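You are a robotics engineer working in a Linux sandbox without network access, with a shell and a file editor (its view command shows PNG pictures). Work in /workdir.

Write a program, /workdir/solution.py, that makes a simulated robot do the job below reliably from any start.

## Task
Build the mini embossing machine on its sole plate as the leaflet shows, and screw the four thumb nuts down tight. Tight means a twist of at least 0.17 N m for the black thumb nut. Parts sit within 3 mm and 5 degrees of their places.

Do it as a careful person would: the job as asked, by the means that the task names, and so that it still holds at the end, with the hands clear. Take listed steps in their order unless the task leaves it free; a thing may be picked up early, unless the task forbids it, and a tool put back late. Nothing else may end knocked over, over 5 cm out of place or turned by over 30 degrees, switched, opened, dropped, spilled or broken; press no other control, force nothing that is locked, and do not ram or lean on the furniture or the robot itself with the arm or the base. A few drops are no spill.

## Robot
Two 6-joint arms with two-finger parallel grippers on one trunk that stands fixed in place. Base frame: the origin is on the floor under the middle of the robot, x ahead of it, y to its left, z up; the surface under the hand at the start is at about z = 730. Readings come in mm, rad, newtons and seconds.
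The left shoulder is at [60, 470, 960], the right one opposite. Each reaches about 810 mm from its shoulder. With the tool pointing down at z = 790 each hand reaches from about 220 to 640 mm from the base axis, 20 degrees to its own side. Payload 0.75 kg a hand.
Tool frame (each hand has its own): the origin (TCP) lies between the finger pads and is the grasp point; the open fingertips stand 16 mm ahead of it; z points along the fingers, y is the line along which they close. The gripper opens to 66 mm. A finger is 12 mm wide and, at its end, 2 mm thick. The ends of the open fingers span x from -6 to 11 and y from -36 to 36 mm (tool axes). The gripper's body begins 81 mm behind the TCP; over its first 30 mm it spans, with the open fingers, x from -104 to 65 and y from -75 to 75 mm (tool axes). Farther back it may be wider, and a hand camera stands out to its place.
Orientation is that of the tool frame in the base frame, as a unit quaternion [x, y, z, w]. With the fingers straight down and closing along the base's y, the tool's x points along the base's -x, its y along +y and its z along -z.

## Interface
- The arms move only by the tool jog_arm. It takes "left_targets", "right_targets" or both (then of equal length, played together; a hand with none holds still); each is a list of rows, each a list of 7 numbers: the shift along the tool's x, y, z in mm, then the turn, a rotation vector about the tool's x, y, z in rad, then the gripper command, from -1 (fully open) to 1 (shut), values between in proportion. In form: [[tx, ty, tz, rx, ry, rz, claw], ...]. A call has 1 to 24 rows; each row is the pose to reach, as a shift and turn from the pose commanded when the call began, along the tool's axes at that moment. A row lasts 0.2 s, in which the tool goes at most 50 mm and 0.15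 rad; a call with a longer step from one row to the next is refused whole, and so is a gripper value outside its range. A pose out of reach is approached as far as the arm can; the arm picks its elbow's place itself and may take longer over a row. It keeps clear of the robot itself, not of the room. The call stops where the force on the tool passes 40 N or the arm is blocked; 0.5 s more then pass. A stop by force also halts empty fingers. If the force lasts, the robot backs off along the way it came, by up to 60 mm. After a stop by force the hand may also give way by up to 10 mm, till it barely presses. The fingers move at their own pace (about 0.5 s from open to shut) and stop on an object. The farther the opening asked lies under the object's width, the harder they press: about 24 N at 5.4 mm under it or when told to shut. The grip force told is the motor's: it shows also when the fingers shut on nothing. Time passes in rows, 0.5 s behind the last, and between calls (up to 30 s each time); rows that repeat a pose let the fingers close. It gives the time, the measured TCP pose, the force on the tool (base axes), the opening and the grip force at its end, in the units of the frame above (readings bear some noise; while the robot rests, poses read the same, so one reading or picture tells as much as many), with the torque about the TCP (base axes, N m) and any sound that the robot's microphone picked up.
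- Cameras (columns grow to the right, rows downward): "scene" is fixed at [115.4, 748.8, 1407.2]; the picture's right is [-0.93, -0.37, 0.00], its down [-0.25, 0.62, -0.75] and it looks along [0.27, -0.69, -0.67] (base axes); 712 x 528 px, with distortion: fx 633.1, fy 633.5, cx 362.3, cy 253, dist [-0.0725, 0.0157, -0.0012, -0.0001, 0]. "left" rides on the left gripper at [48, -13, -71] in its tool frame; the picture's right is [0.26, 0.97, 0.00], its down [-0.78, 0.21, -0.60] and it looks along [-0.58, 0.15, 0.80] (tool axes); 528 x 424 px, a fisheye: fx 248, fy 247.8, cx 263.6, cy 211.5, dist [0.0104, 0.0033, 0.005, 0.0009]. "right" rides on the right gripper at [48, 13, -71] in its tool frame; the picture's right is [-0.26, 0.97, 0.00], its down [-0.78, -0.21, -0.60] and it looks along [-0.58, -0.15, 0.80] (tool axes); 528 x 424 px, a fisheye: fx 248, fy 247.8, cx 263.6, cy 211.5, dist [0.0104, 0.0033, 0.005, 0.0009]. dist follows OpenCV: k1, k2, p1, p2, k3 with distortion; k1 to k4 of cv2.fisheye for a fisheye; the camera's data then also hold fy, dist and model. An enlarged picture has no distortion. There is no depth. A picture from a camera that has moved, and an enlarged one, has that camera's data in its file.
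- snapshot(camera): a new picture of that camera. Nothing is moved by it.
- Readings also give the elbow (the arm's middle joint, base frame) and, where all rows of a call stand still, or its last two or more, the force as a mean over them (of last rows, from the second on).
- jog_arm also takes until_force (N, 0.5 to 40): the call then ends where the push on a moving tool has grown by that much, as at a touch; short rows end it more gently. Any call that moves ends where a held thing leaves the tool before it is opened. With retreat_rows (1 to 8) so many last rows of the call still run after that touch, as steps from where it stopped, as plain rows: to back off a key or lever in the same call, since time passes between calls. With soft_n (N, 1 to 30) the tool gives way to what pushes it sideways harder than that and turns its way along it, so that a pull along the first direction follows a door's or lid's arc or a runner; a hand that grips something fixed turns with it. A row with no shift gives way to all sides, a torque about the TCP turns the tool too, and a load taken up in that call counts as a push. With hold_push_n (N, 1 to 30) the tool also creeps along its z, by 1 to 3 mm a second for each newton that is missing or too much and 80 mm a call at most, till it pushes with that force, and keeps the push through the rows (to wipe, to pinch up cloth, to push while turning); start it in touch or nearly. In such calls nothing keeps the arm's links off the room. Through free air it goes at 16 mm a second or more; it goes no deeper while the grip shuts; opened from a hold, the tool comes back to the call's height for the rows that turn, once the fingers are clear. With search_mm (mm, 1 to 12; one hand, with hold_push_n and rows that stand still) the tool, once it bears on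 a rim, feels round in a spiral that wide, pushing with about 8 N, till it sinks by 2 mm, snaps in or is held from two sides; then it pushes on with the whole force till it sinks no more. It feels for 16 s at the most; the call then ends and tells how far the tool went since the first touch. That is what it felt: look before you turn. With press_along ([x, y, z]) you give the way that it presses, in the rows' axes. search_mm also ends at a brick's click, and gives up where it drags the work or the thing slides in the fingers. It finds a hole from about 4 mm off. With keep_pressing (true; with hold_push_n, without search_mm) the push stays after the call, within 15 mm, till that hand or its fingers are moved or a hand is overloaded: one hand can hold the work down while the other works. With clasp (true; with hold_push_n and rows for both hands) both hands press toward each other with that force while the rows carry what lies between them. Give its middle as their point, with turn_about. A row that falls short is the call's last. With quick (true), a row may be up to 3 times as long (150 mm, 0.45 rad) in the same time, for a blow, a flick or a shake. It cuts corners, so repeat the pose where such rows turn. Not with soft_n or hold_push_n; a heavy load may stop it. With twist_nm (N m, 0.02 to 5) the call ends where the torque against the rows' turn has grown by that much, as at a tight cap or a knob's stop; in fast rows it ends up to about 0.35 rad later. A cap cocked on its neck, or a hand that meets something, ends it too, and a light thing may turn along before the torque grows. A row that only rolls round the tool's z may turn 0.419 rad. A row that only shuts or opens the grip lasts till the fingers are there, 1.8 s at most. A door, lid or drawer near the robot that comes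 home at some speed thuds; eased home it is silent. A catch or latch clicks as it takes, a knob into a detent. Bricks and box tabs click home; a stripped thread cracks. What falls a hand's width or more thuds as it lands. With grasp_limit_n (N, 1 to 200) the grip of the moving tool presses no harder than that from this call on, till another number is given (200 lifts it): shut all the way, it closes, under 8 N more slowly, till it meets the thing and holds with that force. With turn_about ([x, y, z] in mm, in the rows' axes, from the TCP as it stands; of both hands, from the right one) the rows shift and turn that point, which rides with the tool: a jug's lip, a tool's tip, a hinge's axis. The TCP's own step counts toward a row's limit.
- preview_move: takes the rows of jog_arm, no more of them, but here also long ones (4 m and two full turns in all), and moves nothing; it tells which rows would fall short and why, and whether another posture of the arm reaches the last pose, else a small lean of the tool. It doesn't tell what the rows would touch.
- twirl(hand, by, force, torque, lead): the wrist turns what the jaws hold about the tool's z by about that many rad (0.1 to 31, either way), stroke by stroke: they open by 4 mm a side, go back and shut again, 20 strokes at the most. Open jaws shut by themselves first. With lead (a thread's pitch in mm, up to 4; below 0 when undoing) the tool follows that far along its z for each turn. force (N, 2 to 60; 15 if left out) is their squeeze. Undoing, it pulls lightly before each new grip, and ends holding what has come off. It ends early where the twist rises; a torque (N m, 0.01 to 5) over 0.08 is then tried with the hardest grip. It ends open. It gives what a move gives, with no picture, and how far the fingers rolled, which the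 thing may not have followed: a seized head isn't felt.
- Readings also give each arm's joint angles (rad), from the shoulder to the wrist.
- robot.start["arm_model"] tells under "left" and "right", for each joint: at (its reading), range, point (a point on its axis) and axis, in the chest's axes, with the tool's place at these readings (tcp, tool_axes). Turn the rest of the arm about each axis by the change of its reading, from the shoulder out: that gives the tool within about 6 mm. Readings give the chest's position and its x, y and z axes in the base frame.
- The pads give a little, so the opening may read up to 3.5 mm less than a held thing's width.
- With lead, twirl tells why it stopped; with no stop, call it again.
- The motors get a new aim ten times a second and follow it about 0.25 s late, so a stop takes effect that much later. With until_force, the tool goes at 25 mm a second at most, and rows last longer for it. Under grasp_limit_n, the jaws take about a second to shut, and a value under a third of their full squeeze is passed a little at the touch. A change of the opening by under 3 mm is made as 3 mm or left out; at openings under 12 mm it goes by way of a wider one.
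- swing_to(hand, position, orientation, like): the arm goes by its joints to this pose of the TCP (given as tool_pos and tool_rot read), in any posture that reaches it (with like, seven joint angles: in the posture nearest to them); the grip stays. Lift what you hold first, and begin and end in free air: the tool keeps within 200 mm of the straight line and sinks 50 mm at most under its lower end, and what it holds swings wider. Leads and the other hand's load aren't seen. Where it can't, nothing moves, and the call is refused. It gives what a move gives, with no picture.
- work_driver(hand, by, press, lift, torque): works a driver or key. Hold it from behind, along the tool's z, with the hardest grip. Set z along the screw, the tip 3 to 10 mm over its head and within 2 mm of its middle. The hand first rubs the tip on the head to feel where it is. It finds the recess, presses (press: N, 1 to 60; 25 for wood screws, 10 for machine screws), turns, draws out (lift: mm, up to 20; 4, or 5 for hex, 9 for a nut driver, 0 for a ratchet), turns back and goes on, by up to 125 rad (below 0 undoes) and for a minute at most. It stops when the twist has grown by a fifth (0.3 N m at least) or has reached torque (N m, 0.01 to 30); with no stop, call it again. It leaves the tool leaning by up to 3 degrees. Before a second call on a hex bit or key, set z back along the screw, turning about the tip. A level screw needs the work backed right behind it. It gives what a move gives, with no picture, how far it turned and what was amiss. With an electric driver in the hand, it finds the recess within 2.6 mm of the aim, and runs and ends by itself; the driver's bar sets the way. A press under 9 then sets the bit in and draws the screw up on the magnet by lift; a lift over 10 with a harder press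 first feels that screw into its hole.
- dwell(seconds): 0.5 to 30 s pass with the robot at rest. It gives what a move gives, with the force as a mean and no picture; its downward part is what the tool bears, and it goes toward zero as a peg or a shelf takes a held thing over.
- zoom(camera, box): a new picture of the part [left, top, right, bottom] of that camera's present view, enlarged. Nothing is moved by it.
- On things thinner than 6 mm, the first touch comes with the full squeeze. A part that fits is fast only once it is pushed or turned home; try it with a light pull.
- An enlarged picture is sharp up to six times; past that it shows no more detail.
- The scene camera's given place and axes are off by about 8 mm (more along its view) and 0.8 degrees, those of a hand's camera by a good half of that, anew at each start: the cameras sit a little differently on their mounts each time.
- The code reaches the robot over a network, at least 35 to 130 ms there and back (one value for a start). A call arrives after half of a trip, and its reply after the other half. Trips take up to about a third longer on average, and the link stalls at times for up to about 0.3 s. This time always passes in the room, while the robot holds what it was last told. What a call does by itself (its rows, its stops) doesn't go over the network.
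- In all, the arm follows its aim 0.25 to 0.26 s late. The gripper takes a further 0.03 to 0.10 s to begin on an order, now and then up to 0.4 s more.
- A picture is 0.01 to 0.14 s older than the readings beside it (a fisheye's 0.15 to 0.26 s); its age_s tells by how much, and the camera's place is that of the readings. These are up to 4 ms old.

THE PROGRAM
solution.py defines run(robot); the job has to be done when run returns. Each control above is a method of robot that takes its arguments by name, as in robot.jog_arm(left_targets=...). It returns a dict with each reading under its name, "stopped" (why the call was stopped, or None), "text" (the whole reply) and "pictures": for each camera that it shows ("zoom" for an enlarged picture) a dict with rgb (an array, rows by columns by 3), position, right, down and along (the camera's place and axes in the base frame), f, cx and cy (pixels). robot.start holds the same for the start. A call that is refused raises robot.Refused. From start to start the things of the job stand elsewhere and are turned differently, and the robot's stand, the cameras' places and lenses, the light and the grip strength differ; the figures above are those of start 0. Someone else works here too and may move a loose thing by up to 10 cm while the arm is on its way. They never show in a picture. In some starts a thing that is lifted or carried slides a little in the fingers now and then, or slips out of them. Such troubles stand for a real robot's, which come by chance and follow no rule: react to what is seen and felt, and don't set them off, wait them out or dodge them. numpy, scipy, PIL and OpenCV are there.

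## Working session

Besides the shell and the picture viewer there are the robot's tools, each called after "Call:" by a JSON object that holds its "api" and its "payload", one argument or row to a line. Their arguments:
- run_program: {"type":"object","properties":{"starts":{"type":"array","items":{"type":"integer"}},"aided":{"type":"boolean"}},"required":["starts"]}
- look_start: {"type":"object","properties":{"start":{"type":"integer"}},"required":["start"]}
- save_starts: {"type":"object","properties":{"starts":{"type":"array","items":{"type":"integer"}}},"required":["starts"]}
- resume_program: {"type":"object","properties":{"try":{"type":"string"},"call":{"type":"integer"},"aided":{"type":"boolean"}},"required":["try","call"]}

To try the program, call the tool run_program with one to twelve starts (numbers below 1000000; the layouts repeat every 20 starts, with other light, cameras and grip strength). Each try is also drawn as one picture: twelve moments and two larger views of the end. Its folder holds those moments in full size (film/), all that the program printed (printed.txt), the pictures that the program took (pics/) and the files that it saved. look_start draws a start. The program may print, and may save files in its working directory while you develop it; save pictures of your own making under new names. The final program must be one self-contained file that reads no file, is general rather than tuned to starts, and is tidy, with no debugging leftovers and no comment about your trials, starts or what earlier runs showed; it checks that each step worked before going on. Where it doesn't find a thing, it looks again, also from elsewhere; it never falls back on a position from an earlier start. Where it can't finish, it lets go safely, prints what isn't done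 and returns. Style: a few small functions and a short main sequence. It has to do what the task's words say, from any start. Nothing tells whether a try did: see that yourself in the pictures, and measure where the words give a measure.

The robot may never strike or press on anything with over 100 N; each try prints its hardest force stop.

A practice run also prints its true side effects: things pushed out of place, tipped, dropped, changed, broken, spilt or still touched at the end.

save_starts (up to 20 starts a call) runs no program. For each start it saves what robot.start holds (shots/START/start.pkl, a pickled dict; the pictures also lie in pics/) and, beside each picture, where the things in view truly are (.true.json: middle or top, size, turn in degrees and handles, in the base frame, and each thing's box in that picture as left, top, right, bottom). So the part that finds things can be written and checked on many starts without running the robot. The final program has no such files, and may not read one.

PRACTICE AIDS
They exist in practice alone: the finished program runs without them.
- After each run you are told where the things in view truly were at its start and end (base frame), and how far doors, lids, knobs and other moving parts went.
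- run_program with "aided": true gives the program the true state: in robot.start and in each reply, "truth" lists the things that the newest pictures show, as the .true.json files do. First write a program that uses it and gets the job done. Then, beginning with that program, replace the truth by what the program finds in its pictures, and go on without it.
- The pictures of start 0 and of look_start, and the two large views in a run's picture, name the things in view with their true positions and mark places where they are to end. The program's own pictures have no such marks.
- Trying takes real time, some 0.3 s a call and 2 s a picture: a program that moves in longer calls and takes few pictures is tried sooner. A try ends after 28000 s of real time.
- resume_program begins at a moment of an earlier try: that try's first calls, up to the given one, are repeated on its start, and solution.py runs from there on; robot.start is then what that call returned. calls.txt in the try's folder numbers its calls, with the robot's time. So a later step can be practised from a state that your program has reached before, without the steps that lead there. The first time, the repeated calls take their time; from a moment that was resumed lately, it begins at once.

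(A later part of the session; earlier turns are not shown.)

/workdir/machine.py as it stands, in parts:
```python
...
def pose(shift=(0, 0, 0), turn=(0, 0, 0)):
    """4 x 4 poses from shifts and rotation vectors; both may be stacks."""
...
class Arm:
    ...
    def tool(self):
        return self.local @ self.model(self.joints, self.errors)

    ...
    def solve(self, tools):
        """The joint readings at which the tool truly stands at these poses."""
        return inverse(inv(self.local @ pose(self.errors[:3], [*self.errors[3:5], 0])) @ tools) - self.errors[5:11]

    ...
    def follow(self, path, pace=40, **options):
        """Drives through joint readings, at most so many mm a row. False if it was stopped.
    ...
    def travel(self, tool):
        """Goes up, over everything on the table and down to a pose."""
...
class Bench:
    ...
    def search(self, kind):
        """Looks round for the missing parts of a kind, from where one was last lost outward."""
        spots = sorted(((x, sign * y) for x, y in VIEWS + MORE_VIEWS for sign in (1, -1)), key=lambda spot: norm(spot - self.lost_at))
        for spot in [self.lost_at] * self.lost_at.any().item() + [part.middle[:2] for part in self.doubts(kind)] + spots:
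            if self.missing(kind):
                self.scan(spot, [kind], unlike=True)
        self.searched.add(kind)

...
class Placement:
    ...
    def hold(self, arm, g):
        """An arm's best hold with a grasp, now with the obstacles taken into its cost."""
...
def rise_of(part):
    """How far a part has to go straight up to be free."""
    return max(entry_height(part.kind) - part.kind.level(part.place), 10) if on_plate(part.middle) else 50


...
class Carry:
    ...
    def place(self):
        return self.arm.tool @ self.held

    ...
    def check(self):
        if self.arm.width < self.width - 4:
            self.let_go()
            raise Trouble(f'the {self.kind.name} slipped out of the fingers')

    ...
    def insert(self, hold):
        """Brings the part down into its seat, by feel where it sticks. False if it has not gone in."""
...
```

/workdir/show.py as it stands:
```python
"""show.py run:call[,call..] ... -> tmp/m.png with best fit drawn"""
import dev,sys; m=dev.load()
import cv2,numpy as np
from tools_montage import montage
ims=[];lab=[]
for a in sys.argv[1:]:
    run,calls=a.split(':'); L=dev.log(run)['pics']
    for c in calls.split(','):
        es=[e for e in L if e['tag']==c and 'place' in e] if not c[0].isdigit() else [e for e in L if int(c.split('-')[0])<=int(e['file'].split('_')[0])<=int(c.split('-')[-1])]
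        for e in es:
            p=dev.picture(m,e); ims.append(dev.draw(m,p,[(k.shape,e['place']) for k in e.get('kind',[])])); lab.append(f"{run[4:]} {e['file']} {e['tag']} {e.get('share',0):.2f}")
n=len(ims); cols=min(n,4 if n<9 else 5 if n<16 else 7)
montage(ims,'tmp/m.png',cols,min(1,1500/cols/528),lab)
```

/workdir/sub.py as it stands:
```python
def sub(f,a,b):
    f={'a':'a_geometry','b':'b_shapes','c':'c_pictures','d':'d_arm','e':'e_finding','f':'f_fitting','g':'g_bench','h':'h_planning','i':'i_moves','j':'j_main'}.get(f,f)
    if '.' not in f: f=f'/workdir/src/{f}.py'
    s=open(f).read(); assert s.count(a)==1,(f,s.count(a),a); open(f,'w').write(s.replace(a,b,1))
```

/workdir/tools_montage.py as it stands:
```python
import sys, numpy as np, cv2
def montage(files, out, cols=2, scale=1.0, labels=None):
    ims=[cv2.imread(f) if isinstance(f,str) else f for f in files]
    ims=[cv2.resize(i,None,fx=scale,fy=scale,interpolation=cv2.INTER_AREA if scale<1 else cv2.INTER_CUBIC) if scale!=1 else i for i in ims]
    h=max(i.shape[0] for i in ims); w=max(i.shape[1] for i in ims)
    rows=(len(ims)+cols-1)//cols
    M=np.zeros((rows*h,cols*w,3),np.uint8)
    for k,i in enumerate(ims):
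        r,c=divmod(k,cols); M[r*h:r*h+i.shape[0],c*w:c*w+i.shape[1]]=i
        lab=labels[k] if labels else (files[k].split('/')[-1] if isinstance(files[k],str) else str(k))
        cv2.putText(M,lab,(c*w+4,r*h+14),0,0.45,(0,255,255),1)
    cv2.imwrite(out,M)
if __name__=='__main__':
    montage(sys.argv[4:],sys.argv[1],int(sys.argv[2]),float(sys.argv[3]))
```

```bash
cd /workdir && awk -F'[][ ]' '$2>=548 && $2<=600' runs/030_start125/log.txt | cut -c1-170; echo; awk -F'[][ ]' '$2>=462 && $2<=490' runs/030_start134/log.txt | cut -c1-170
```

```text
[548 t=778]    jog l 2 tip [-146.5  -43.2   12.3] lean 30 w 40.9 F [-6.9 11.6  5. ] M [ 0.12  0.03 -0.07] 
[549 t=779]    jog l 1 tip [-146.2  -43.8   12.2] lean 30 w 22.3 F [-6.2 10.7  4.3] M [-0.07 -0.01  0.  ] 
[550 t=781]    jog l 6 tip [-147.6  -43.6   60.1] lean 30 w 22.3 F [ 2.8 -5.7 -6.9] M [-0.24 -0.17  0.1 ] 
[551 t=781]  held [ 0.2 -0.6 -1.6  0.   0.2 -0. ] share 0.78
[551 t=781] PUT (array([ 28.,  46., 109.]), 'lean', 60, 'seat')
[552 t=785]    jog l 4 tip [-148.7  -42.6  146. ] lean 30 w 22.3 F [-1.4  2.6 -8.5] M [-0.27 -0.13  0.08] 
[553 t=790]    jog l 21 tip [-22.1  -0.4 187.9] lean 58 w 22.3 F [ 12.4 -11.5  -4.3] M [ 0.01  0.08 -0.33] 
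[554 t=792]    jog l 8 tip [ 28.   48.8 184. ] lean 61 w 22.3 F [11.1 -8.7 -5.3] M [-0.08  0.01 -0.28] 
[555 t=794]    jog l 3 tip [ 27.6  48.2 142.5] lean 60 w 22.3 F [-0.3  0.4  4.2] M [ 0.29 -0.06  0.2 ] 
[557 t=794]  held [ 0.2 -0.1 -0.1 -0.1 -0.2  0.1] share 0.74
[558 t=796]    jog l 2 tip [ 25.   42.4 134.3] lean 60 w 22.3 F [-9.  10.3  4.9] M [-0.11  0.02 -0.24] 
[559 t=798]    jog l 2 tip [ 26.5  41.1 135. ] lean 61 w 22.3 F [-4.7  5.2  3.9] M [-0.18  0.02 -0.3 ] 
[560 t=798]    jog l 2 tip [ 26.9  41.7 134. ] lean 60 w 22.3 F [-3.2  1.9  3. ] M [-0.05  0.01  0.02] 
[561 t=800]    jog l 2 tip [ 26.1  42.4 132.2] lean 60 w 22.3 F [-4.1  2.7  3.6] M [-0.02  0.03  0.09] 
[562 t=801]    jog l 2 tip [ 26.4  42.5 132. ] lean 60 w 22.3 F [-1.6  2.5  4.6] M [-0.02 -0.05 -0.13] 
[563 t=802]    jog l 2 tip [ 25.5  42.  130.2] lean 60 w 22.3 F [ 1.6 -0.1  4.6] M [ 0.19 -0.02  0.1 ] 
[564 t=803]    jog l 3 tip [ 26.2  41.3 126.4] lean 60 w 22.3 F [-3.1  2.8  7.9] M [ 0.3  -0.07  0.18] 
[565 t=804]    jog l 2 tip [ 24.9  42.3 126.7] lean 60 w 22.3 F [ 6.6 -5.6 -8.4] M [-0.24  0.06 -0.18] 
[566 t=805]    jog l 2 tip [ 25.5  42.1 127.8] lean 60 w 22.3 F [ 0.8 -0.9 -7.8] M [0.05 0.03 0.11] 
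[567 t=806]    jog l 2 tip [ 26.2  41.2 131.4] lean 61 w 22.3 F [ 5.9 -4.9 -6. ] M [ 0.31 -0.06  0.16] 
[568 t=807]    jog l 2 tip [ 28.3  47.1 133.7] lean 60 w 22.3 F [ 11.7 -10.2  -7.6] M [-0.21  0.02 -0.14] 
[569 t=808]    jog l 2 tip [ 28.1  47.5 132.9] lean 60 w 22.3 F [-4.4  1.6  3.9] M [-0.02  0.01  0.02] 
[570 t=809]    jog l 2 tip [ 28.   47.8 131.5] lean 60 w 22.3 F [-3.6  2.8  3.7] M [0.09 0.   0.01] 
[571 t=812]    jog l 10 tip [ 28.5  45.  124. ] lean 60 w 22.3 F [10.5 -8.5 -6.8] M [-0.31 -0.01 -0.32] 
[572 t=814]    jog l 9 tip [ 28.3  41.9 125.7] lean 61 w 22.3 F [-26.3  12.3   5.9] M [-0.1  -0.11  0.22] 
[572 t=814]  THREAD True [ 27.1  41.1 108.4]
[572 t=814]  insert True [  3.8  -3.2  -0.6  -0.2  -0.5 -60. ]
[573 t=815]    jog l 1 tip [ 29.1  44.3 118.3] lean 60 w 28.3 F [-27.3  13.2   2.1] M [-0.14 -0.15  0.3 ]  heard: thud
[574 t=817]    jog l 5 tip [ 28.3  44.2 156.1] lean 60 w 28.3 F [-1.4  0.8 -6.9] M [-0.04 -0.24  0.28] 
[575 t=818]    jog l 1 tip [ 28.7  44.1 159. ] lean 60 w 66.0 F [-4.4  2.1 -6.4] M [-0.03 -0.18  0.25] 
[578 t=822]    jog l 11 tip [ 19.7  50.9 222.2] lean 24 w 66.0 F [ 17.3 -16.3   3.5] M [0.18 0.28 0.01] 
[581 t=827]    jog l 21 tip [ 13.9  52.4 216.8] lean 22 w 66.0 F [-13.8  17.1  -5. ] M [-0.28 -0.09 -0.03] 
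[582 t=832]    jog l 21 tip [ 18.7  48.  221.9] lean 24 w 66.0 F [-8.2 13.4 -2.9] M [-0.14  0.06 -0.02] 
[583 t=833]    jog l 2 tip [ 18.5  47.8 222. ] lean 24 w 66.0 F [-10.6  12.5  -2.3] M [-0.14  0.03 -0.01] 
[585 t=833]  inspect [ 1.   0.6 -0.2 -1.5 -1.5 -4.5] share 0.29
[585 t=833] SAY Trying again: the thumb nut does not sit in its place.
[585 t=833] scan [28. 46.] thumb nut
[586 t=838]    jog l 21 tip [ 18.6  56.6 188.1] lean 16 w 66.0 F [-13.2  11.7  -2.7] M [ 0.01 -0.16 -0.07] 
[587 t=842]    jog l 18 tip [ 25.9  54.9 178.4] lean 24 w 66.0 F [-15.9  11.   -2. ] M [ 0.03 -0.12  0.02] 
[590 t=842] [checkpoint : call 590, t=842]
[590 t=842] PICK thumb nut [-155. -405.   -7.] share 0.77 tilt 0 ('right', 'lean', 22, 'w', 23.0, 'open', 41.0, 'cost', 1.6, 'seat', 'skew', 0)
[591 t=847]    jog l 9 tip [-11.2 341.5 245.3] lean 13 w 66.0 F [15.1 -5.9  3.5] M [0.   0.27 0.04] 
[592 t=848]    jog r 6 tip [-153.7 -405.3  147.1] lean 23 w 65.8 F [11.9  0.2 -3.9] M [-0.12 -0.25 -0.05] 
[593 t=850]    jog r 5 tip [-150.7 -406.6   48.9] lean 23 w 65.8 F [1.6 0.  5.5] M [0.03 0.27 0.13] 
[595 t=850]  confirm [ 0.6 -1.1 -0.1 -0.  -0.1  0. ] share 0.85
[596 t=852]    jog r 3 tip [-151.7 -407.3   23.6] lean 23 w 40.8 F [0.9 0.9 4.9] M [0.04 0.26 0.09] 
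[597 t=853]    jog r 2 tip [-152.3 -407.8   23. ] lean 22 w 40.8 F [1.1 0.7 5.7] M [ 0.14  0.25 -0.01] 
[598 t=855]    jog r 6 tip [-155.2 -404.8   -1.7] lean 22 w 40.8 F [ 2.6 -0.5  5.5] M [0.06 0.29 0.1 ] 
[599 t=856]    jog r 1 tip [-156.  -404.7   -1.9] lean 23 w 22.8 F [-0.8  0.1  6.7] M [-0.06 -0.04  0.05] 
[600 t=858]    jog r 6 tip [-155.5 -406.5   47.8] lean 23 w 22.8 F [ 1.6  0.  -9.4] M [-0.01 -0.11 -0.06] 

[462 t=624]    jog l 1 tip [-61.1 -44.  125.2] lean 46 w 66.0 F [ 10.9 -24.   -4. ] M [0.3  0.   0.28] 
[464 t=624]  inspect [ 1.1 -0.4  0.5 -0.   0.1  0.5] share 0.70
[464 t=624] [checkpoint : call 464, t=624]
[464 t=624] PICK roller with crank [  21. -266.   33.] share 0.95 tilt 0 ('right', 'lean', 25, 'w', 22.0, 'open', 40.0, 'cost', 2.3, 'seat', 'skew', 0)
[465 t=628]    jog l 12 tip [-61.7 341.6 237.2] lean 13 w 66.0 F [12.7 -4.6  0.7] M [-0.06 -0.38 -0.02] 
[466 t=629]    jog r 5 tip [  15.4 -252.4  155.4] lean 24 w 66.0 F [-13.   -5.5   0.3] M [-0.2   0.34  0.1 ] 
[467 t=630]    jog r 3 tip [  17.9 -250.2   99.8] lean 25 w 66.0 F [3.3 1.8 5.7] M [-0.13  0.31  0.06] 
[469 t=630]  confirm [-3.2 -1.2  0.7  0.   0.   3. ] share 0.80
[470 t=633]    jog r 3 tip [  15.5 -252.2   72. ] lean 25 w 40.0 F [2.8 1.  6. ] M [-0.11  0.35  0.13] 
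[471 t=634]    jog r 2 tip [  15.1 -252.7   71.6] lean 25 w 40.0 F [7.1 3.3 0.5] M [-0.1   0.19  0.06] 
[472 t=635]    jog r 2 tip [  14.9 -254.1   70.9] lean 25 w 40.0 F [13.3  4.1 -4.2] M [-0.01  0.34  0.03] 
[473 t=637]    jog r 5 tip [  18.  -250.    48.3] lean 25 w 40.0 F [-11.8  -5.1   4.5] M [-0.1   0.36  0.14] 
[474 t=638]    jog r 1 tip [  19.  -249.4   48.9] lean 25 w 21.4 F [-7.7 -2.8  4.8] M [-0.16  0.38  0.09] 
[475 t=640]    jog r 6 tip [  14.7 -251.3   89.3] lean 24 w 21.4 F [ -1.7   0.3 -11.9] M [ 0.16 -0.3  -0.11] 
[476 t=640]  held [-0.9  0.2  2.8  7.5  0.1  3.1] share 0.76
[476 t=640] PUT None
[477 t=644]    jog r 2 tip [  17.9 -251.2   92.6] lean 24 w 21.4 F [  2.6   1.2 -10.8] M [-0.03  0.24  0.  ] 
[478 t=645]    jog r 3 tip [  20.3 -249.4   83.1] lean 25 w 21.4 F [2.8 1.3 4.2] M [-0.16  0.3   0.13] 
[479 t=646]    jog r 5 tip [  20.5 -250.5   65.2] lean 25 w 21.4 F [4.3 2.9 3.3] M [-0.15  0.33  0.09] 
[480 t=648]    jog r 5 tip [  21.7 -249.6   54.3] lean 26 w 21.4 F [4.6 1.6 6.5] M [-0.22  0.33  0.14] 
[480 t=648]  lower False [3.  0.9 5.8]
[481 t=650]    jog r 1 tip [  21.2 -249.    54.6] lean 26 w 40.4 F [-0.5 -0.3  0.5] M [-0.05  0.12  0.09] 
[482 t=652]    jog r 6 tip [  15.9 -253.1   98.9] lean 25 w 40.4 F [-1.2 -0.3 -8.5] M [ 0.17 -0.3  -0.1 ] 
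[483 t=653]    jog r 1 tip [  17.2 -254.7   99.4] lean 25 w 66.0 F [-0.2 -0.9 -7.3] M [ 0.12 -0.23 -0.11] 
[483 t=653] SAY Trying again: the roller with crank is not held in a way that gets it to its seat.
[483 t=653] [checkpoint : call 483, t=653]
[483 t=653] PICK roller with crank [  19. -267.   34.] share 1.00 tilt 0 ('right', 'lean', 25, 'w', 22.0, 'open', 40.0, 'cost', 2.5, 'seat', 'skew', 0)
[484 t=658]    jog r 22 tip [  12.9 -252.4  155. ] lean 25 w 66.0 F [-9.5 -4.5 -2.8] M [ 0.11 -0.29 -0.14] 
[485 t=659]    jog r 4 tip [  13.5 -251.8  155.7] lean 25 w 66.0 F [-3.3 -2.4 -0.6] M [-0.04  0.18  0.03] 
[486 t=661]    jog r 3 tip [  15.7 -251.5  102.3] lean 26 w 66.0 F [2.8 1.6 5.4] M [-0.15  0.32  0.08] 
[488 t=661]  confirm [ 2.2  0.9 -0.3 -0.  -0.1 -2.7] share 0.78
[489 t=663]    jog r 3 tip [  17.2 -251.    72.6] lean 25 w 40.0 F [3.4 0.8 6.1] M [-0.06  0.37  0.03] 
[490 t=665]    jog r 5 tip [  20.5 -249.3   47.9] lean 25 w 40.0 F [-9.8 -4.   4.7] M [-0.15  0.37  0.11] 
```

```bash
cd /workdir && awk -F'[][ ]' '$2>=417 && $2<=436' runs/030_start122/log.txt | cut -c1-170; echo; awk -F'[][ ]' '$2>=159 && $2<=178' runs/030_start134/log.txt | cut -c1-170; echo;  awk -F'[][ ]' '$2>=556 && $2<=574' runs/030_start139/log.txt | cut -c1-170; grep -h 'stopped in' runs/030_*/log.txt | grep -v torque | cut -c1-230
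```

```text
[417 t=564]    jog l 7 tip [-19.2  46.2 151. ] lean 16 w 19.0 F [-4.1  4.3 -7.1] M [-0.18 -0.28 -0.02] 
[418 t=565]    jog l 1 tip [-19.8  45.9 152.3] lean 16 w 66.0 F [ 6.9 -5.8 -2.4] M [0.19 0.16 0.  ] 
[420 t=565]  inspect [ 0.  -0.4 -0.   0.1 -0.2 -0.2] share 0.98
[420 t=565] [checkpoint : call 420, t=565]
[420 t=565] PICK orange bearing block [162. 242. -12.] share 0.88 tilt 90 ('left', 'lean', 31, 'w', 24.0, 'open', 52.0, 'cost', 22.6, 'stop', 'skew', 38)
[421 t=573]    jog l 9 tip [165.3 252.  139.4] lean 30 w 66.0 F [10.8 -5.9  3.9] M [0.06 0.32 0.08] 
[422 t=575]    jog l 5 tip [163.3 250.6  42.3] lean 30 w 66.0 F [ 7.1 -3.5  3.3] M [0.07 0.29 0.17] 
[424 t=575]  confirm [ 0.8  2.4  0.6  0.3 -0.2 -0.5] share 0.95
[425 t=577]    jog l 3 tip [163.6 253.   20. ] lean 30 w 52.0 F [-22.3   8.5   4.8] M [0.07 0.33 0.15] 
[426 t=578]    jog l 2 tip [164.9 253.9  20.5] lean 30 w 52.0 F [-16.6   6.9   4. ] M [-0.05 -0.08 -0.04] 
[427 t=580]    jog l 5 tip [169.  255.5  -3.8] lean 30 w 52.0 F [-25.7  12.1   5.1] M [-0.09 -0.33 -0.14] 
[428 t=581]    jog l 1 tip [174.5 257.1   1. ] lean 31 w 18.5 F [-6.4  3.5  3.5] M [-0.2  -0.27 -0.04] 
[429 t=583]    jog l 1 tip [170.3 257.6  -3.4] lean 30 w 52.5 F [-15.4   7.6   3.5] M [-0.03 -0.12 -0.03] 
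[430 t=584]    jog l 6 tip [163.3 252.7  40.3] lean 30 w 52.5 F [ 7.1 -2.6 -7.1] M [-0.08 -0.19 -0.13] 
[431 t=586]    jog l 1 tip [164.2 252.   44.2] lean 30 w 66.0 F [ 28.  -12.7  -5.1] M [0.2  0.27 0.1 ] 
[431 t=586] SAY Trying again: the fingers missed the orange bearing block.
[431 t=586] scan [162. 242.] orange bearing block
[432 t=591]    jog l 23 tip [149.  251.1 170.5] lean 22 w 66.0 F [ 3.9 -1.7 -4. ] M [-0.06  0.01 -0.03] 
[433 t=595]    jog l 19 tip [152.9 247.2 183.2] lean 23 w 66.0 F [-0.9  0.   2.4] M [ 0.13  0.32 -0.1 ] 
[435 t=595] [checkpoint : call 435, t=595]
[435 t=595] PICK orange bearing block [172. 268. -10.] share 0.95 tilt 90 ('left', 'lean', 30, 'w', 24.0, 'open', 52.0, 'cost', 19.8, 'stop', 'skew', 27)
[436 t=606]    jog l 17 tip [177.5 274.2 144.2] lean 30 w 66.0 F [-25.4  10.2  -2.4] M [-0.13 -0.26 -0.05] 

[159 t=185] SURVEY 15 ['cream  0.89 d6 tilt 180/0']
[159 t=185] [checkpoint : call 159, t=185]
[159 t=185] PICK teal bearing block [-68. 100.  10.] share 0.85 tilt 0 ('left', 'lean', 22, 'w', 14.0, 'open', 32.0, 'cost', 2.4, 'seat', 'skew', 0)
[160 t=190]    jog r 4 tip [ -61.6 -353.3  237. ] lean 8 w 66.0 F [-12.6  -4.5  -4.8] M [ 0.2  -0.3  -0.06] 
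[161 t=193]    jog l 14 tip [-84.1 102.1 142.2] lean 23 w 66.0 F [-7.6  8.2  0. ] M [0.26 0.24 0.19] 
[162 t=194]    jog l 4 tip [-83.4 100.1  63.7] lean 23 w 66.0 F [ 2.1 -3.9  4.7] M [0.26 0.23 0.11] 
[164 t=194]  confirm [ 0.2  1.8 -0.3  1.8 -0.1 -0.4] share 0.88
[165 t=197]    jog l 3 tip [-84.7 103.4  36.8] lean 23 w 31.9 F [-3.6  4.8  4.7] M [0.29 0.22 0.16] 
[166 t=198]    jog l 2 tip [-85.3 102.3  36.6] lean 22 w 31.9 F [-3.6  2.9  0.3] M [0.28 0.07 0.12] 
[167 t=199]    jog l 2 tip [-83.8 102.2  37.5] lean 23 w 31.9 F [ 4.2 -5.3 -4.5] M [0.21 0.19 0.17] 
[168 t=201]    jog l 6 tip [-79.3 102.5  12.7] lean 23 w 31.9 F [-8.4  8.7  4.6] M [0.3  0.16 0.17] 
[169 t=202]    jog l 2 tip [-80.1 102.6  12.5] lean 22 w 31.9 F [ 10.2 -12.7  -5.8] M [0.32 0.19 0.14] 
[170 t=203]    jog l 1 tip [-80.3 102.4  12.9] lean 22 w 0.0 F [ 3.6 -5.2 -6.3] M [-0.02 -0.08 -0.06] 
[171 t=204]    jog l 1 tip [-79.8 102.5  13.3] lean 23 w 31.9 F [ 5.2 -6.6 -5.3] M [ 0.11 -0.02 -0.01] 
[172 t=206]    jog l 6 tip [-84.8 102.8  60.8] lean 23 w 31.9 F [-1.2  2.6 -7.5] M [-0.27 -0.2  -0.12] 
[173 t=207]    jog l 1 tip [-85.1 102.2  62.1] lean 22 w 66.0 F [ 3.2 -4.2 -6.5] M [0.16 0.03 0.05] 
[173 t=207] SAY Trying again: the fingers missed the teal bearing block.
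[173 t=207] scan [-68. 100.] teal bearing block
[174 t=209]    jog l 9 tip [-76.4  88.7 173.3] lean 24 w 66.0 F [-9.6 12.5 -1.7] M [-0.21 -0.06 -0.12] 
[176 t=209] [checkpoint : call 176, t=209]
[176 t=209] PICK teal bearing block [-129.  121.   10.] share 0.85 tilt 0 ('left', 'lean', 23, 'w', 14.0, 'open', 32.0, 'cost', 2.9, 'seat', 'skew', 0)
[177 t=216]    jog l 20 tip [-147.4  121.9  146.1] lean 23 w 66.0 F [  8.9 -11.8  -1.6] M [0.3  0.21 0.12] 
[178 t=217]    jog l 4 tip [-144.   122.1   63.9] lean 23 w 66.0 F [ 1.  -2.6  4.9] M [0.33 0.21 0.17] 

[556 t=744]    jog r 3 tip [  -3.  -394.1  142.3] lean 32 w 65.5 F [15.8  0.2 -3.8] M [-0.16 -0.27 -0.19] 
[557 t=745]    jog r 5 tip [  -5.8 -393.7   46.6] lean 31 w 65.5 F [ 3.  -0.9  4.5] M [0.12 0.27 0.21] 
[559 t=745]  confirm [ 0.9  1.6 -0.2 -0.   0.1  0. ] share 0.88
[560 t=747]    jog r 3 tip [  -6.2 -392.6   20.6] lean 30 w 40.5 F [-9.8 -0.4  5.2] M [0.11 0.3  0.2 ] 
[561 t=748]    jog r 2 tip [  -3.7 -393.6   20.8] lean 30 w 40.5 F [-2.4 -1.4  1.6] M [0.22 0.24 0.08] 
[562 t=749]    jog r 2 tip [  -5.2 -392.9   21.4] lean 30 w 40.5 F [ 5.4 -0.7 -4.7] M [0.22 0.24 0.14] 
[563 t=751]    jog r 5 tip [  -4.7 -390.4   -3.3] lean 30 w 40.5 F [-11.3   0.4   6.2] M [0.11 0.25 0.22] 
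[564 t=752]    jog r 2 tip [  -4.5 -388.9   -3.5] lean 30 w 40.5 F [-12.2  -0.1   4.3] M [-0.02 -0.08 -0.12] 
[565 t=753]    jog r 2 tip [  -3.7 -389.2   -2.6] lean 30 w 40.5 F [-13.   -0.1   3.5] M [-0.1  -0.31 -0.22] 
[566 t=754]    jog r 2 tip [  -2.7 -389.3   -2.1] lean 30 w 40.5 F [-12.8   0.9   3.1] M [-0.14 -0.32 -0.22] 
[567 t=755]    jog r 1 tip [  -1.7 -388.5   -1.5] lean 30 w 0.0 F [-13.    0.8   4. ] M [-0.12 -0.26 -0.22] 
[568 t=756]    jog r 1 tip [  -1.7 -388.7   -1.6] lean 30 w 41.0 F [-5.6  0.7  2.9] M [ 0.01 -0.03 -0.06] 
[569 t=758]    jog r 6 tip [  -4.7 -393.9   44.4] lean 30 w 41.0 F [ 6.1  0.5 -8.6] M [-0.08 -0.34 -0.23] 
[570 t=759]    jog r 1 tip [  -4.4 -394.1   45.4] lean 30 w 66.0 F [ 9.1 -0.5 -7.6] M [ 0.05  0.05 -0.02] 
[570 t=759] SAY Trying again: the fingers missed the thumb nut.
[570 t=759] scan [  -1. -390.] thumb nut
[571 t=762]    jog r 11 tip [   0.8 -385.4  181.8] lean 24 w 66.0 F [-21.7  -7.1  -3.7] M [ 0.21 -0.24  0.13] 
[225 t=313]    jog l 2 tip [-55.2  -1.1  33.6] lean 8 w 57.1 F [ 1.5 -2.1  2.3] M [-0.33 -0.04 -0.09] stopped in row 2 (left hand): it sank and bears again, or is held from two sides; the commanded pose is now the measured one
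[311 t=452]    jog l 2 tip [-1.3 46.1 60.7] lean 8 w 13.3 F [-1.3  0.8  0.8] M [-0.02 -0.09 -0.03] stopped in row 2 (left hand): it sank and bears again, or is held from two sides; the commanded pose is now the measured one
[401 t=595]    jog l 2 tip [-1.5 46.7 88.8] lean 11 w 13.3 F [ 1.8 -4.   1.9] M [ 0.21 -0.03 -0.01] stopped in row 2 (left hand): it sank and bears again, or is held from two sides; the commanded pose is now the measured one
[247 t=320]    jog l 2 tip [-56.8   0.3  24.8] lean 22 w 57.0 F [-3.1  4.   2.4] M [ 0.01 -0.14 -0.02] stopped in row 2 (left hand): it sank and bears again, or is held from two sides; the commanded pose is now the measured one
[282 t=368]    jog l 2 tip [42.7  0.  39.3] lean 46 w 55.0 F [21.2 -9.6  0.2] M [ 0.07  0.16 -0.27] stopped in row 2 (left hand): the force on the tool passed its limit at 40 N (the readings are from after the stop); the commanded
[274 t=398]    jog l 16 tip [-96.3  49.9 180.2] lean 20 w 0.0 F [-10.2  14.9  -4.4] M [-0.29 -0.2   0.  ] stopped in row 10 (left hand): the held thing left the tool; the commanded pose is now the measured one heard: thud
[586 t=916]    jog r 2 tip [-56.1   0.1  26.6] lean 47 w 57.1 F [-0.4  2.7  2.3] M [-0.04  0.26 -0.02] stopped in row 2 (right hand): it sank and bears again, or is held from two sides; the commanded pose is now the measured one
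[707 t=1127]    jog r 2 tip [  0.6 -44.9  70. ] lean 7 w 13.5 F [-4.2 -2.8  0.3] M [ 0.11 -0.16 -0.04] stopped in row 2 (right hand): it sank and bears again, or is held from two sides; the commanded pose is now the measured one
[184 t=239]    jog r 2 tip [-13.8 -46.5  43. ] lean 53 w 12.8 F [ 1.1  0.3 -0.7] M [-0.2  -0.05 -0.3 ] stopped in row 2 (right hand): it sank and bears again, or is held from two sides; the commanded pose is now the measured one
[309 t=421]    jog l 2 tip [40.9 15.5 39.7] lean 31 w 54.9 F [-9.5  6.7 -0.8] M [-0.13 -0.34  0.12] stopped in row 2 (left hand): it sank and bears again, or is held from two sides; the commanded pose is now the measured one
[374 t=517]    jog l 2 tip [  1.  -45.7  66.6] lean 47 w 13.3 F [-3.4  9.4  0.1] M [-0.24  0.06 -0.25] stopped in row 2 (left hand): it sank and bears again, or is held from two sides; the commanded pose is now the measured one
[407 t=574]    jog r 2 tip [ 4.7  3.5 67. ] lean 23 w 21.4 F [-5.4 -5.6  2.4] M [ 0.31 -0.2   0.1 ] stopped in row 2 (right hand): it sank and bears again, or is held from two sides; the commanded pose is now the measured one
[441 t=624]    jog l 2 tip [ 0.6 46.1 89.4] lean 16 w 13.3 F [-1.2 -0.5  1. ] M [-0.2  -0.29 -0.06] stopped in row 2 (left hand): it sank and bears again, or is held from two sides; the commanded pose is now the measured one
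[270 t=328]    jog l 2 tip [-56.5  -0.7  32.6] lean 16 w 56.9 F [-4.4  5.7 -2.2] M [-0.37 -0.1  -0.06] stopped in row 2 (left hand): it sank and bears again, or is held from two sides; the commanded pose is now the measured one
[309 t=385]    jog l 2 tip [41.2  0.1 42.4] lean 31 w 55.0 F [-6.   4.3 -0.1] M [-0.16 -0.25  0.17] stopped in row 2 (left hand): it sank and bears again, or is held from two sides; the commanded pose is now the measured one
[323 t=408]    jog l 2 tip [41.1  0.2 37.6] lean 30 w 55.0 F [-9.1  8.1  1.2] M [-0.58 -0.49  0.27] stopped in row 2 (left hand): the force on the tool passed its limit at 40 N (the readings are from after the stop); the commanded
[271 t=350]    jog l 2 tip [41.1  2.4 39.6] lean 47 w 55.0 F [-19.4  11.6   2.9] M [-0.08 -0.2   0.21] stopped in row 2 (left hand): it sank and bears again, or is held from two sides; the commanded pose is now the measured one
[416 t=574]    jog l 2 tip [39.8 16.7 38.5] lean 46 w 55.0 F [-10.1   4.8   0.9] M [-0.04 -0.22  0.23] stopped in row 2 (left hand): it sank and bears again, or is held from two sides; the commanded pose is now the measured one
[580 t=809]    jog l 2 tip [-27.7 -44.8 113.7] lean 46 w 13.2 F [-3.1 10.5 -4.1] M [-0.29  0.   -0.24] stopped in row 2 (left hand): it sank and bears again, or is held from two sides; the commanded pose is now the measured one
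[306 t=389]    jog l 2 tip [-57.1  -1.2  32.8] lean 23 w 57.0 F [-5.5  8.8 -0.5] M [-0.42 -0.07 -0.12] stopped in row 2 (left hand): it sank and bears again, or is held from two sides; the commanded pose is now the measured one
[365 t=483]    jog r 2 tip [ 41.6 -17.4  41. ] lean 48 w 55.0 F [-19.9 -11.4   3.4] M [ 0.07 -0.22 -0.26] stopped in row 2 (right hand): the force on the tool passed its limit at 40 N (the readings are from after the stop); the co
[383 t=505]    jog r 2 tip [ 42.5 -16.8  38.2] lean 45 w 55.0 F [-14.   -7.9   1.4] M [ 0.   -0.23 -0.22] stopped in row 2 (right hand): it sank and bears again, or is held from two sides; the commanded pose is now the measured on
[506 t=692]    jog r 2 tip [ 2.9  4.2 68.2] lean 27 w 21.4 F [-11.6 -14.   -1.2] M [ 0.37 -0.23  0.02] stopped in row 2 (right hand): it sank and bears again, or is held from two sides; the commanded pose is now the measured one
[248 t=339]    jog l 2 tip [-40.8   0.8  32.5] lean 50 w 57.0 F [ 0.6 -1.7  0.2] M [ 0.   -0.16 -0.06] stopped in row 2 (left hand): it sank and bears again, or is held from two sides; the commanded pose is now the measured one
[315 t=457]    jog r 2 tip [42.7 -0.9 37.8] lean 38 w 55.0 F [22.4 12.6  3.7] M [-0.96  0.61  0.35] stopped in row 2 (right hand): the force on the tool passed its limit at 40 N (the readings are from after the stop); the commande
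[353 t=517]    jog l 2 tip [ 0.6 45.1 60.6] lean 46 w 13.3 F [-6.2 11.   0.5] M [-0.23 -0.08 -0.23] stopped in row 2 (left hand): it sank and bears again, or is held from two sides; the commanded pose is now the measured one
[418 t=636]    jog r 2 tip [  1.3 -45.1 108.8] lean 15 w 13.3 F [-8.2 -8.1 -2. ] M [ 0.14 -0.26  0.13] stopped in row 2 (right hand): it sank and bears again, or is held from two sides; the commanded pose is now the measured one
[353 t=451]    jog l 2 tip [40.5 17.  39.4] lean 45 w 55.0 F [-13.9   8.2   1.7] M [-0.23 -0.22  0.17] stopped in row 2 (left hand): it sank and bears again, or is held from two sides; the commanded pose is now the measured one
[416 t=548]    jog l 2 tip [-14.6 -44.8  61.5] lean 55 w 13.0 F [-8.5 17.8  1.7] M [-0.07 -0.07 -0.19] stopped in row 2 (left hand): the force on the tool passed its limit at 40 N (the readings are from after the stop); the comman
[519 t=699]    jog l 2 tip [-24.  -47.1  87.9] lean 45 w 13.5 F [ 0.  -0.2  1.5] M [-0.22  0.05 -0.16] stopped in row 2 (left hand): the force on the tool passed its limit at 40 N (the readings are from after the stop); the comman
[890 t=1526]    jog l 14 tip [ 32.4  60.9 108.2] lean 28 w 0.0 F [16.5 -5.6  2.2] M [-0.01  0.28 -0.14] stopped in row 15 (left hand): the held thing left the tool; the commanded pose is now the measured one
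```

```bash
cd /workdir && export OPENBLAS_NUM_THREADS=1 && cat > t79.py <<'E'
import glob,re,sys,numpy as np
for d in sorted(sum((glob.glob(f'runs/{r}_*') for r in sys.argv[1:]),[])):
    try: lines=open(d+'/log.txt').read().split('\n')
    except: continue
    for i,l in enumerate(lines):
        if 'THREAD' not in l: continue
        k=i-1; J=[]
        while '   jog' in lines[k]:
            J.insert(0,(int(lines[k].split('jog')[1].split()[1]),np.array(re.search(r'tip \[(.*?)\]',lines[k])[1].split(),float),int(re.search(r'lean (\d+)',lines[k])[1]),lines[k].split('jog')[1].split()[0])); k-=1
        pl=np.array(re.search(r'THREAD \w+ \[(.*?)\]',l)[1].split(),float)
        w=[j for j,x in enumerate(J) if x[0]>=7 and j>2][0] if any(x[0]>=7 for x in J[3:]) else len(J)
        dz=pl[2]-J[-1][1][2]
        # reference touch: lowest local minimum before the wobble with offset
        seat=np.sign(pl[:2])*[28,46]
        ref=min(x[1][2] for x in J[:max(w-2,1)])+dz
        ins=next((x for x in lines[i:] if 'inspect' in x or 'THREAD' in x and x is not l),'')
        print(d[5:],l.split()[0],J[-1][3],'lean',J[-1][2],'seat',seat,'n',len(J)-w,'ref %.1f'%ref,'z',[round(float(x[1][2]+dz-ref),1) for x in J[w:]],'lat %.1f'%np.linalg.norm(pl[:2]-seat),l.split()[3],ins.split('share')[-1][:5] if 'inspect' in ins else '')
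E
python3 t79.py 030
```

```text
030_start120 [503 r lean 9 seat [ 28. -46.] n 2 ref 109.9 z [-2.4, -2.9] lat 1.1 True  0.77
030_start120 [598 r lean 31 seat [28. 46.] n 2 ref 110.7 z [-2.5, -3.1] lat 1.9 True  0.80
030_start120 [704 r lean 7 seat [-28. -46.] n 2 ref 109.3 z [-2.7, -3.1] lat 1.7 True  0.84
030_start120 [795 r lean 16 seat [-28.  46.] n 2 ref 109.8 z [-2.8, -3.0] lat 2.0 True  0.78
030_start122 [548 r lean 31 seat [ 28. -46.] n 2 ref 107.4 z [1.0, 0.9] lat 2.9 True  0.78
030_start122 [666 l lean 24 seat [28. 46.] n 2 ref 110.6 z [-2.5, -2.8] lat 0.7 True  0.77
030_start122 [782 r lean 16 seat [-28. -46.] n 2 ref 110.5 z [-2.8, -2.9] lat 1.6 True  0.73
030_start122 [874 r lean 38 seat [-28.  46.] n 2 ref 111.5 z [-2.6, -2.7] lat 2.0 True  0.82
030_start124 [917 r lean 69 seat [ 28. -46.] n 3 ref 109.2 z [-1.3, -2.6, -2.7] lat 2.1 True  0.85
030_start124 [1046 r lean 32 seat [28. 46.] n 4 ref 110.8 z [0.1, -0.3, -3.5, -3.6] lat 0.3 True  0.78
030_start124 [1160 r lean 7 seat [-28. -46.] n 2 ref 109.6 z [-2.5, -2.9] lat 0.5 True  0.84
030_start124 [1257 r lean 16 seat [-28.  46.] n 4 ref 108.8 z [1.0, -1.3, -2.3, -2.3] lat 1.4 True  0.75
030_start125 [572 l lean 61 seat [28. 46.] n 2 ref 109.1 z [-2.4, -0.7] lat 5.0 True  0.29
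030_start125 [625 r lean 23 seat [ 28. -46.] n 3 ref 110.2 z [-0.5, -2.3, -2.1] lat 2.2 True  0.74
030_start125 [726 r lean 38 seat [28. 46.] n 2 ref 110.4 z [-2.3, -2.2] lat 1.5 True  0.79
030_start125 [818 r lean 8 seat [-28. -46.] n 2 ref 109.9 z [-2.2, -2.6] lat 1.1 True  0.68
030_start125 [950 l lean 83 seat [-28.  46.] n 2 ref 109.9 z [-2.9, -2.3] lat 1.1 True  0.76
030_start126 [594 l lean 69 seat [28. 46.] n 4 ref 109.3 z [0.1, -0.2, -2.7, -3.3] lat 0.2 True  0.69
030_start126 [692 r lean 16 seat [ 28. -46.] n 0 ref 113.8 z [] lat 6.2 False 
030_start126 [718 r lean 21 seat [ 28. -46.] n 2 ref 110.4 z [-2.5, -2.8] lat 1.2 True  0.75
030_start126 [841 r lean 1 seat [-28. -46.] n 2 ref 111.8 z [-2.0, -3.0] lat 1.1 True  0.77
030_start126 [952 r lean 31 seat [-28.  46.] n 2 ref 110.7 z [-2.7, -3.1] lat 1.3 True  0.83
030_start133 [652 r lean 31 seat [ 28. -46.] n 4 ref 110.8 z [0.3, 0.3, -2.5, -2.8] lat 1.3 True  0.77
030_start133 [792 l lean 23 seat [28. 46.] n 2 ref 110.3 z [-3.0, -3.3] lat 1.4 True  0.77
030_start133 [911 r lean 16 seat [-28. -46.] n 4 ref 110.1 z [0.1, 0.1, -2.5, -2.8] lat 1.7 True  0.73
030_start133 [1005 r lean 38 seat [-28.  46.] n 2 ref 110.7 z [-2.5, -2.6] lat 0.8 True  0.87
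030_start134 [643 r lean 31 seat [ 28. -46.] n 2 ref 110.6 z [-2.5, -3.2] lat 1.0 True  0.77
030_start134 [758 r lean 46 seat [28. 46.] n 4 ref 109.9 z [1.4, 1.3, -1.1, -1.5] lat 0.7 True  0.84
030_start134 [943 r lean 16 seat [-28. -46.] n 6 ref 110.4 z [0.1, -0.1, 0.1, 0.2, -3.6, -3.9] lat 1.6 True  0.69
030_start134 [1029 r lean 38 seat [-28.  46.] n 2 ref 111.2 z [-2.8, -3.2] lat 0.8 True  0.81
030_start138 [624 r lean 23 seat [ 28. -46.] n 2 ref 110.4 z [-2.9, -3.2] lat 1.5 True  0.74
030_start138 [724 r lean 38 seat [28. 46.] n 6 ref 110.0 z [2.6, 3.0, 2.6, 2.5, 3.0, 2.8] lat 1.1 False 
030_start138 [771 r lean 46 seat [28. 46.] n 2 ref 110.9 z [-2.5, -2.5] lat 1.6 True  0.79
030_start138 [899 r lean 11 seat [-28. -46.] n 2 ref 109.4 z [-2.4, -2.5] lat 0.3 True  0.80
030_start138 [1002 r lean 30 seat [-28.  46.] n 2 ref 110.1 z [-2.3, -2.7] lat 1.4 True  0.76
030_start139 [643 l lean 45 seat [ 28. -46.] n 2 ref 110.9 z [-2.7, -2.9] lat 1.2 True  0.81
030_start139 [801 r lean 46 seat [28. 46.] n 2 ref 110.6 z [-2.7, -2.9] lat 1.2 True  0.78
030_start139 [941 r lean 16 seat [-28. -46.] n 2 ref 110.3 z [-2.5, -3.0] lat 0.6 True  0.72
030_start139 [1039 r lean 38 seat [-28.  46.] n 4 ref 110.9 z [0.0, 0.3, -2.5, -3.1] lat 1.4 True  0.82
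```

```bash
cd /workdir && export OPENBLAS_NUM_THREADS=1 && python3 - <<'E'
from sub import sub
sub('i','''                arm.follow(arm.solve(pose([*self.place[:2, 3] - hold.place[:2, 3], -4]) @ tools))
                return True
''','''                arm.follow(arm.solve(pose([*self.place[:2, 3] - hold.place[:2, 3], -4]) @ tools))
                if self.place[2, 3] < top - 1.5:
                    return True
                arm.follow(arm.solve(pose(shift) @ tools[::-1]))
''')
sub('i','''        try:
            self.arm.travel(pose(rise_of(part) * Z) @ tool)
            self.check()
''','''        try:
            self.check()
            self.arm.travel(pose(rise_of(part) * Z) @ tool)
            self.check()
''')
sub('d','''            if start[2, 3] - self.tool[2, 3] > 10:
''','''            if not self.settle(start, within=8, tries=2) or start[2, 3] - self.tool[2, 3] > 10:
''')
sub('d','''    def settle(self, tool, within=.6, tries=5):''','''    def ease(self):
        """After a push the command lies far below the tool. Raises it at the shoulder alone, till that follows."""
        start = self.joints
        for _ in range(8):
            self.follow([self.joints + .003 * SHOULDER])
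            if self.stopped or self.joints[1] > start[1] + .001:
                break
            self.play = self.play - .006 * SHOULDER

    def settle(self, tool, within=.6, tries=5):''')
E
grep -h 'does not sit' runs/02[6-9]_*/log.txt runs/030_*/log.txt -l 2>/dev/null; grep -B1 'does not sit' runs/02[6-9]_*/log.txt runs/030_*/log.txt | grep inspect | cut -c1-150; grep -h 'PICK' runs/030_start125/log.txt | tail -8 | cut -c1-150
```

```text
runs/026_start11/log.txt
runs/026_start2/log.txt
runs/026_start7/log.txt
runs/027_start63/log.txt
runs/027_start68/log.txt
runs/028_start80/log.txt
runs/028_start87/log.txt
runs/029_start101/log.txt
runs/029_start107/log.txt
runs/029_start113/log.txt
runs/030_start125/log.txt
runs/030_start130/log.txt
runs/026_start11/log.txt-[157 t=182]  inspect [-0.3 -3.4 11.2 -1.  -0.7 -1. ] share 0.21
runs/026_start11/log.txt-[312 t=387]  inspect [ 0.  -0.8 -0.2 -0.3 -1.2  0.1] share 0.17
runs/026_start2/log.txt-[231 t=251]  inspect [-0.2 -2.2 18.5 -3.2 -3.1 -0.3] share 0.29
runs/026_start2/log.txt-[959 t=1158]  inspect [ 1.4  2.3 13.8  4.2 -1.8 -1.6] share 0.22
runs/026_start7/log.txt-[383 t=480]  inspect [ 0.3  0.3  5.6 -0.1 -0.9  2.1] share 0.20
runs/026_start7/log.txt-[549 t=696]  inspect [-1.6  0.6 -4.5  0.4  0.4 -1.7] share 0.25
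runs/026_start7/log.txt-[708 t=902]  inspect [ 1.2 -1.9  4.3  1.8  0.4 -0.8] share 0.31
runs/026_start7/log.txt-[833 t=1066]  inspect [ 1.2 -2.6 13.1 -1.  -1.6  0.2] share 0.24
runs/027_start63/log.txt-[629 t=862]  inspect [ 5.5 -1.7  9.3  3.6 -3.8  0.6] share 0.85
runs/027_start63/log.txt-[859 t=1294]  inspect [ 0.2  0.4 -0.9 -1.4 -2.3 -1.9] share 0.25
runs/027_start68/log.txt-[912 t=1214]  inspect [-0.1 -0.5 10.4 -0.3  0.9 -1.3] share 0.21
runs/027_start68/log.txt-[972 t=1288]  inspect [ 1.7  0.3 -0.   1.1  0.1 -0.3] share 0.18
runs/028_start80/log.txt-[238 t=336]  inspect [ 1.4  2.8  7.1 14.7 -1.2 -4. ] share 0.78
runs/028_start87/log.txt-[1153 t=1735]  inspect [-2.4 -0.1 -0.5 -1.9  1.1 -0.7] share 0.24
runs/028_start87/log.txt-[1233 t=1826]  inspect [-0.3  1.9  0.  -0.2 -1.1 -0.8] share 0.12
runs/028_start87/log.txt-[1423 t=2063]  inspect [-0.6 -1.  14.  -5.9 -1.3 -0.1] share 0.32
runs/028_start87/log.txt-[1620 t=2319]  inspect [ 1.4  1.6 11.   0.3  0.2  4. ] share 0.18
runs/029_start101/log.txt-[705 t=945]  inspect [ 1.4 -0.9  6.5 -1.3 -1.  -0.6] share 0.28
runs/029_start107/log.txt-[582 t=788]  inspect [-0.1  0.7  6.8  1.2 -1.2 -1.6] share 0.31
runs/029_start113/log.txt-[956 t=1750]  inspect [ 0.1 -2.3 13.1  3.   2.5 -0.1] share 0.18
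runs/030_start125/log.txt-[585 t=833]  inspect [ 1.   0.6 -0.2 -1.5 -1.5 -4.5] share 0.29
runs/030_start130/log.txt-[386 t=527]  inspect [ 0.1 -3.2 22.   4.3  0.6  1.5] share 0.50
[481 t=677] PICK hood [ -98. -175.   21.] share 0.92 tilt 0 ('right', 'lean', 22, 'w', 12.0, 'open', 30.0, 'cost', 2.0, 'seat', 'skew', 0)
[514 t=724] PICK thumb nut [ -33. -426.   -6.] share 0.82 tilt 180 ('right', 'lean', 45, 'w', 23.0, 'open', 33.0, 'cost', 13.8, 'stop', 'skew', 0)
[538 t=762] PICK thumb nut [-145.  -50.   11.] share 1.00 tilt 90 ('left', 'lean', 30, 'w', 23.0, 'open', 41.0, 'cost', 4.0, 'seat', 'skew', 0)
[590 t=842] PICK thumb nut [-155. -405.   -7.] share 0.77 tilt 0 ('right', 'lean', 22, 'w', 23.0, 'open', 41.0, 'cost', 1.6, 'seat', 'skew', 0)
[690 t=1104] PICK thumb nut [  98. -333.   10.] share 0.81 tilt 0 ('right', 'lean', 37, 'w', 23.0, 'open', 41.0, 'cost', 3.6, 'seat', 'skew', 0)
[786 t=1370] PICK thumb nut [ -27. -323.   10.] share 0.74 tilt 0 ('right', 'lean', 8, 'w', 23.0, 'open', 41.0, 'cost', 0.9, 'seat', 'skew', 0)
[889 t=1626] PICK thumb nut [53. 92. 11.] share 0.77 tilt 180 ('left', 'lean', 45, 'w', 23.0, 'open', 33.0, 'cost', 14.3, 'stop', 'skew', 0)
[918 t=1677] PICK thumb nut [-145.    0.   11.] share 1.00 tilt 90 ('left', 'lean', 8, 'w', 23.0, 'open', 41.0, 'cost', 4.6, 'seat', 'skew', 0)
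```

```bash
cd /workdir && export OPENBLAS_NUM_THREADS=1 && timeout 300 python3 show.py 026_start11:157,312 026_start2:231,959 026_start7:383,549,708,833 027_start68:912,972 028_start80:238 029_start101:705 029_start107:582 029_start113:956 030_start125:585 2>&1 | tail -3
```

```text
(no output)
```

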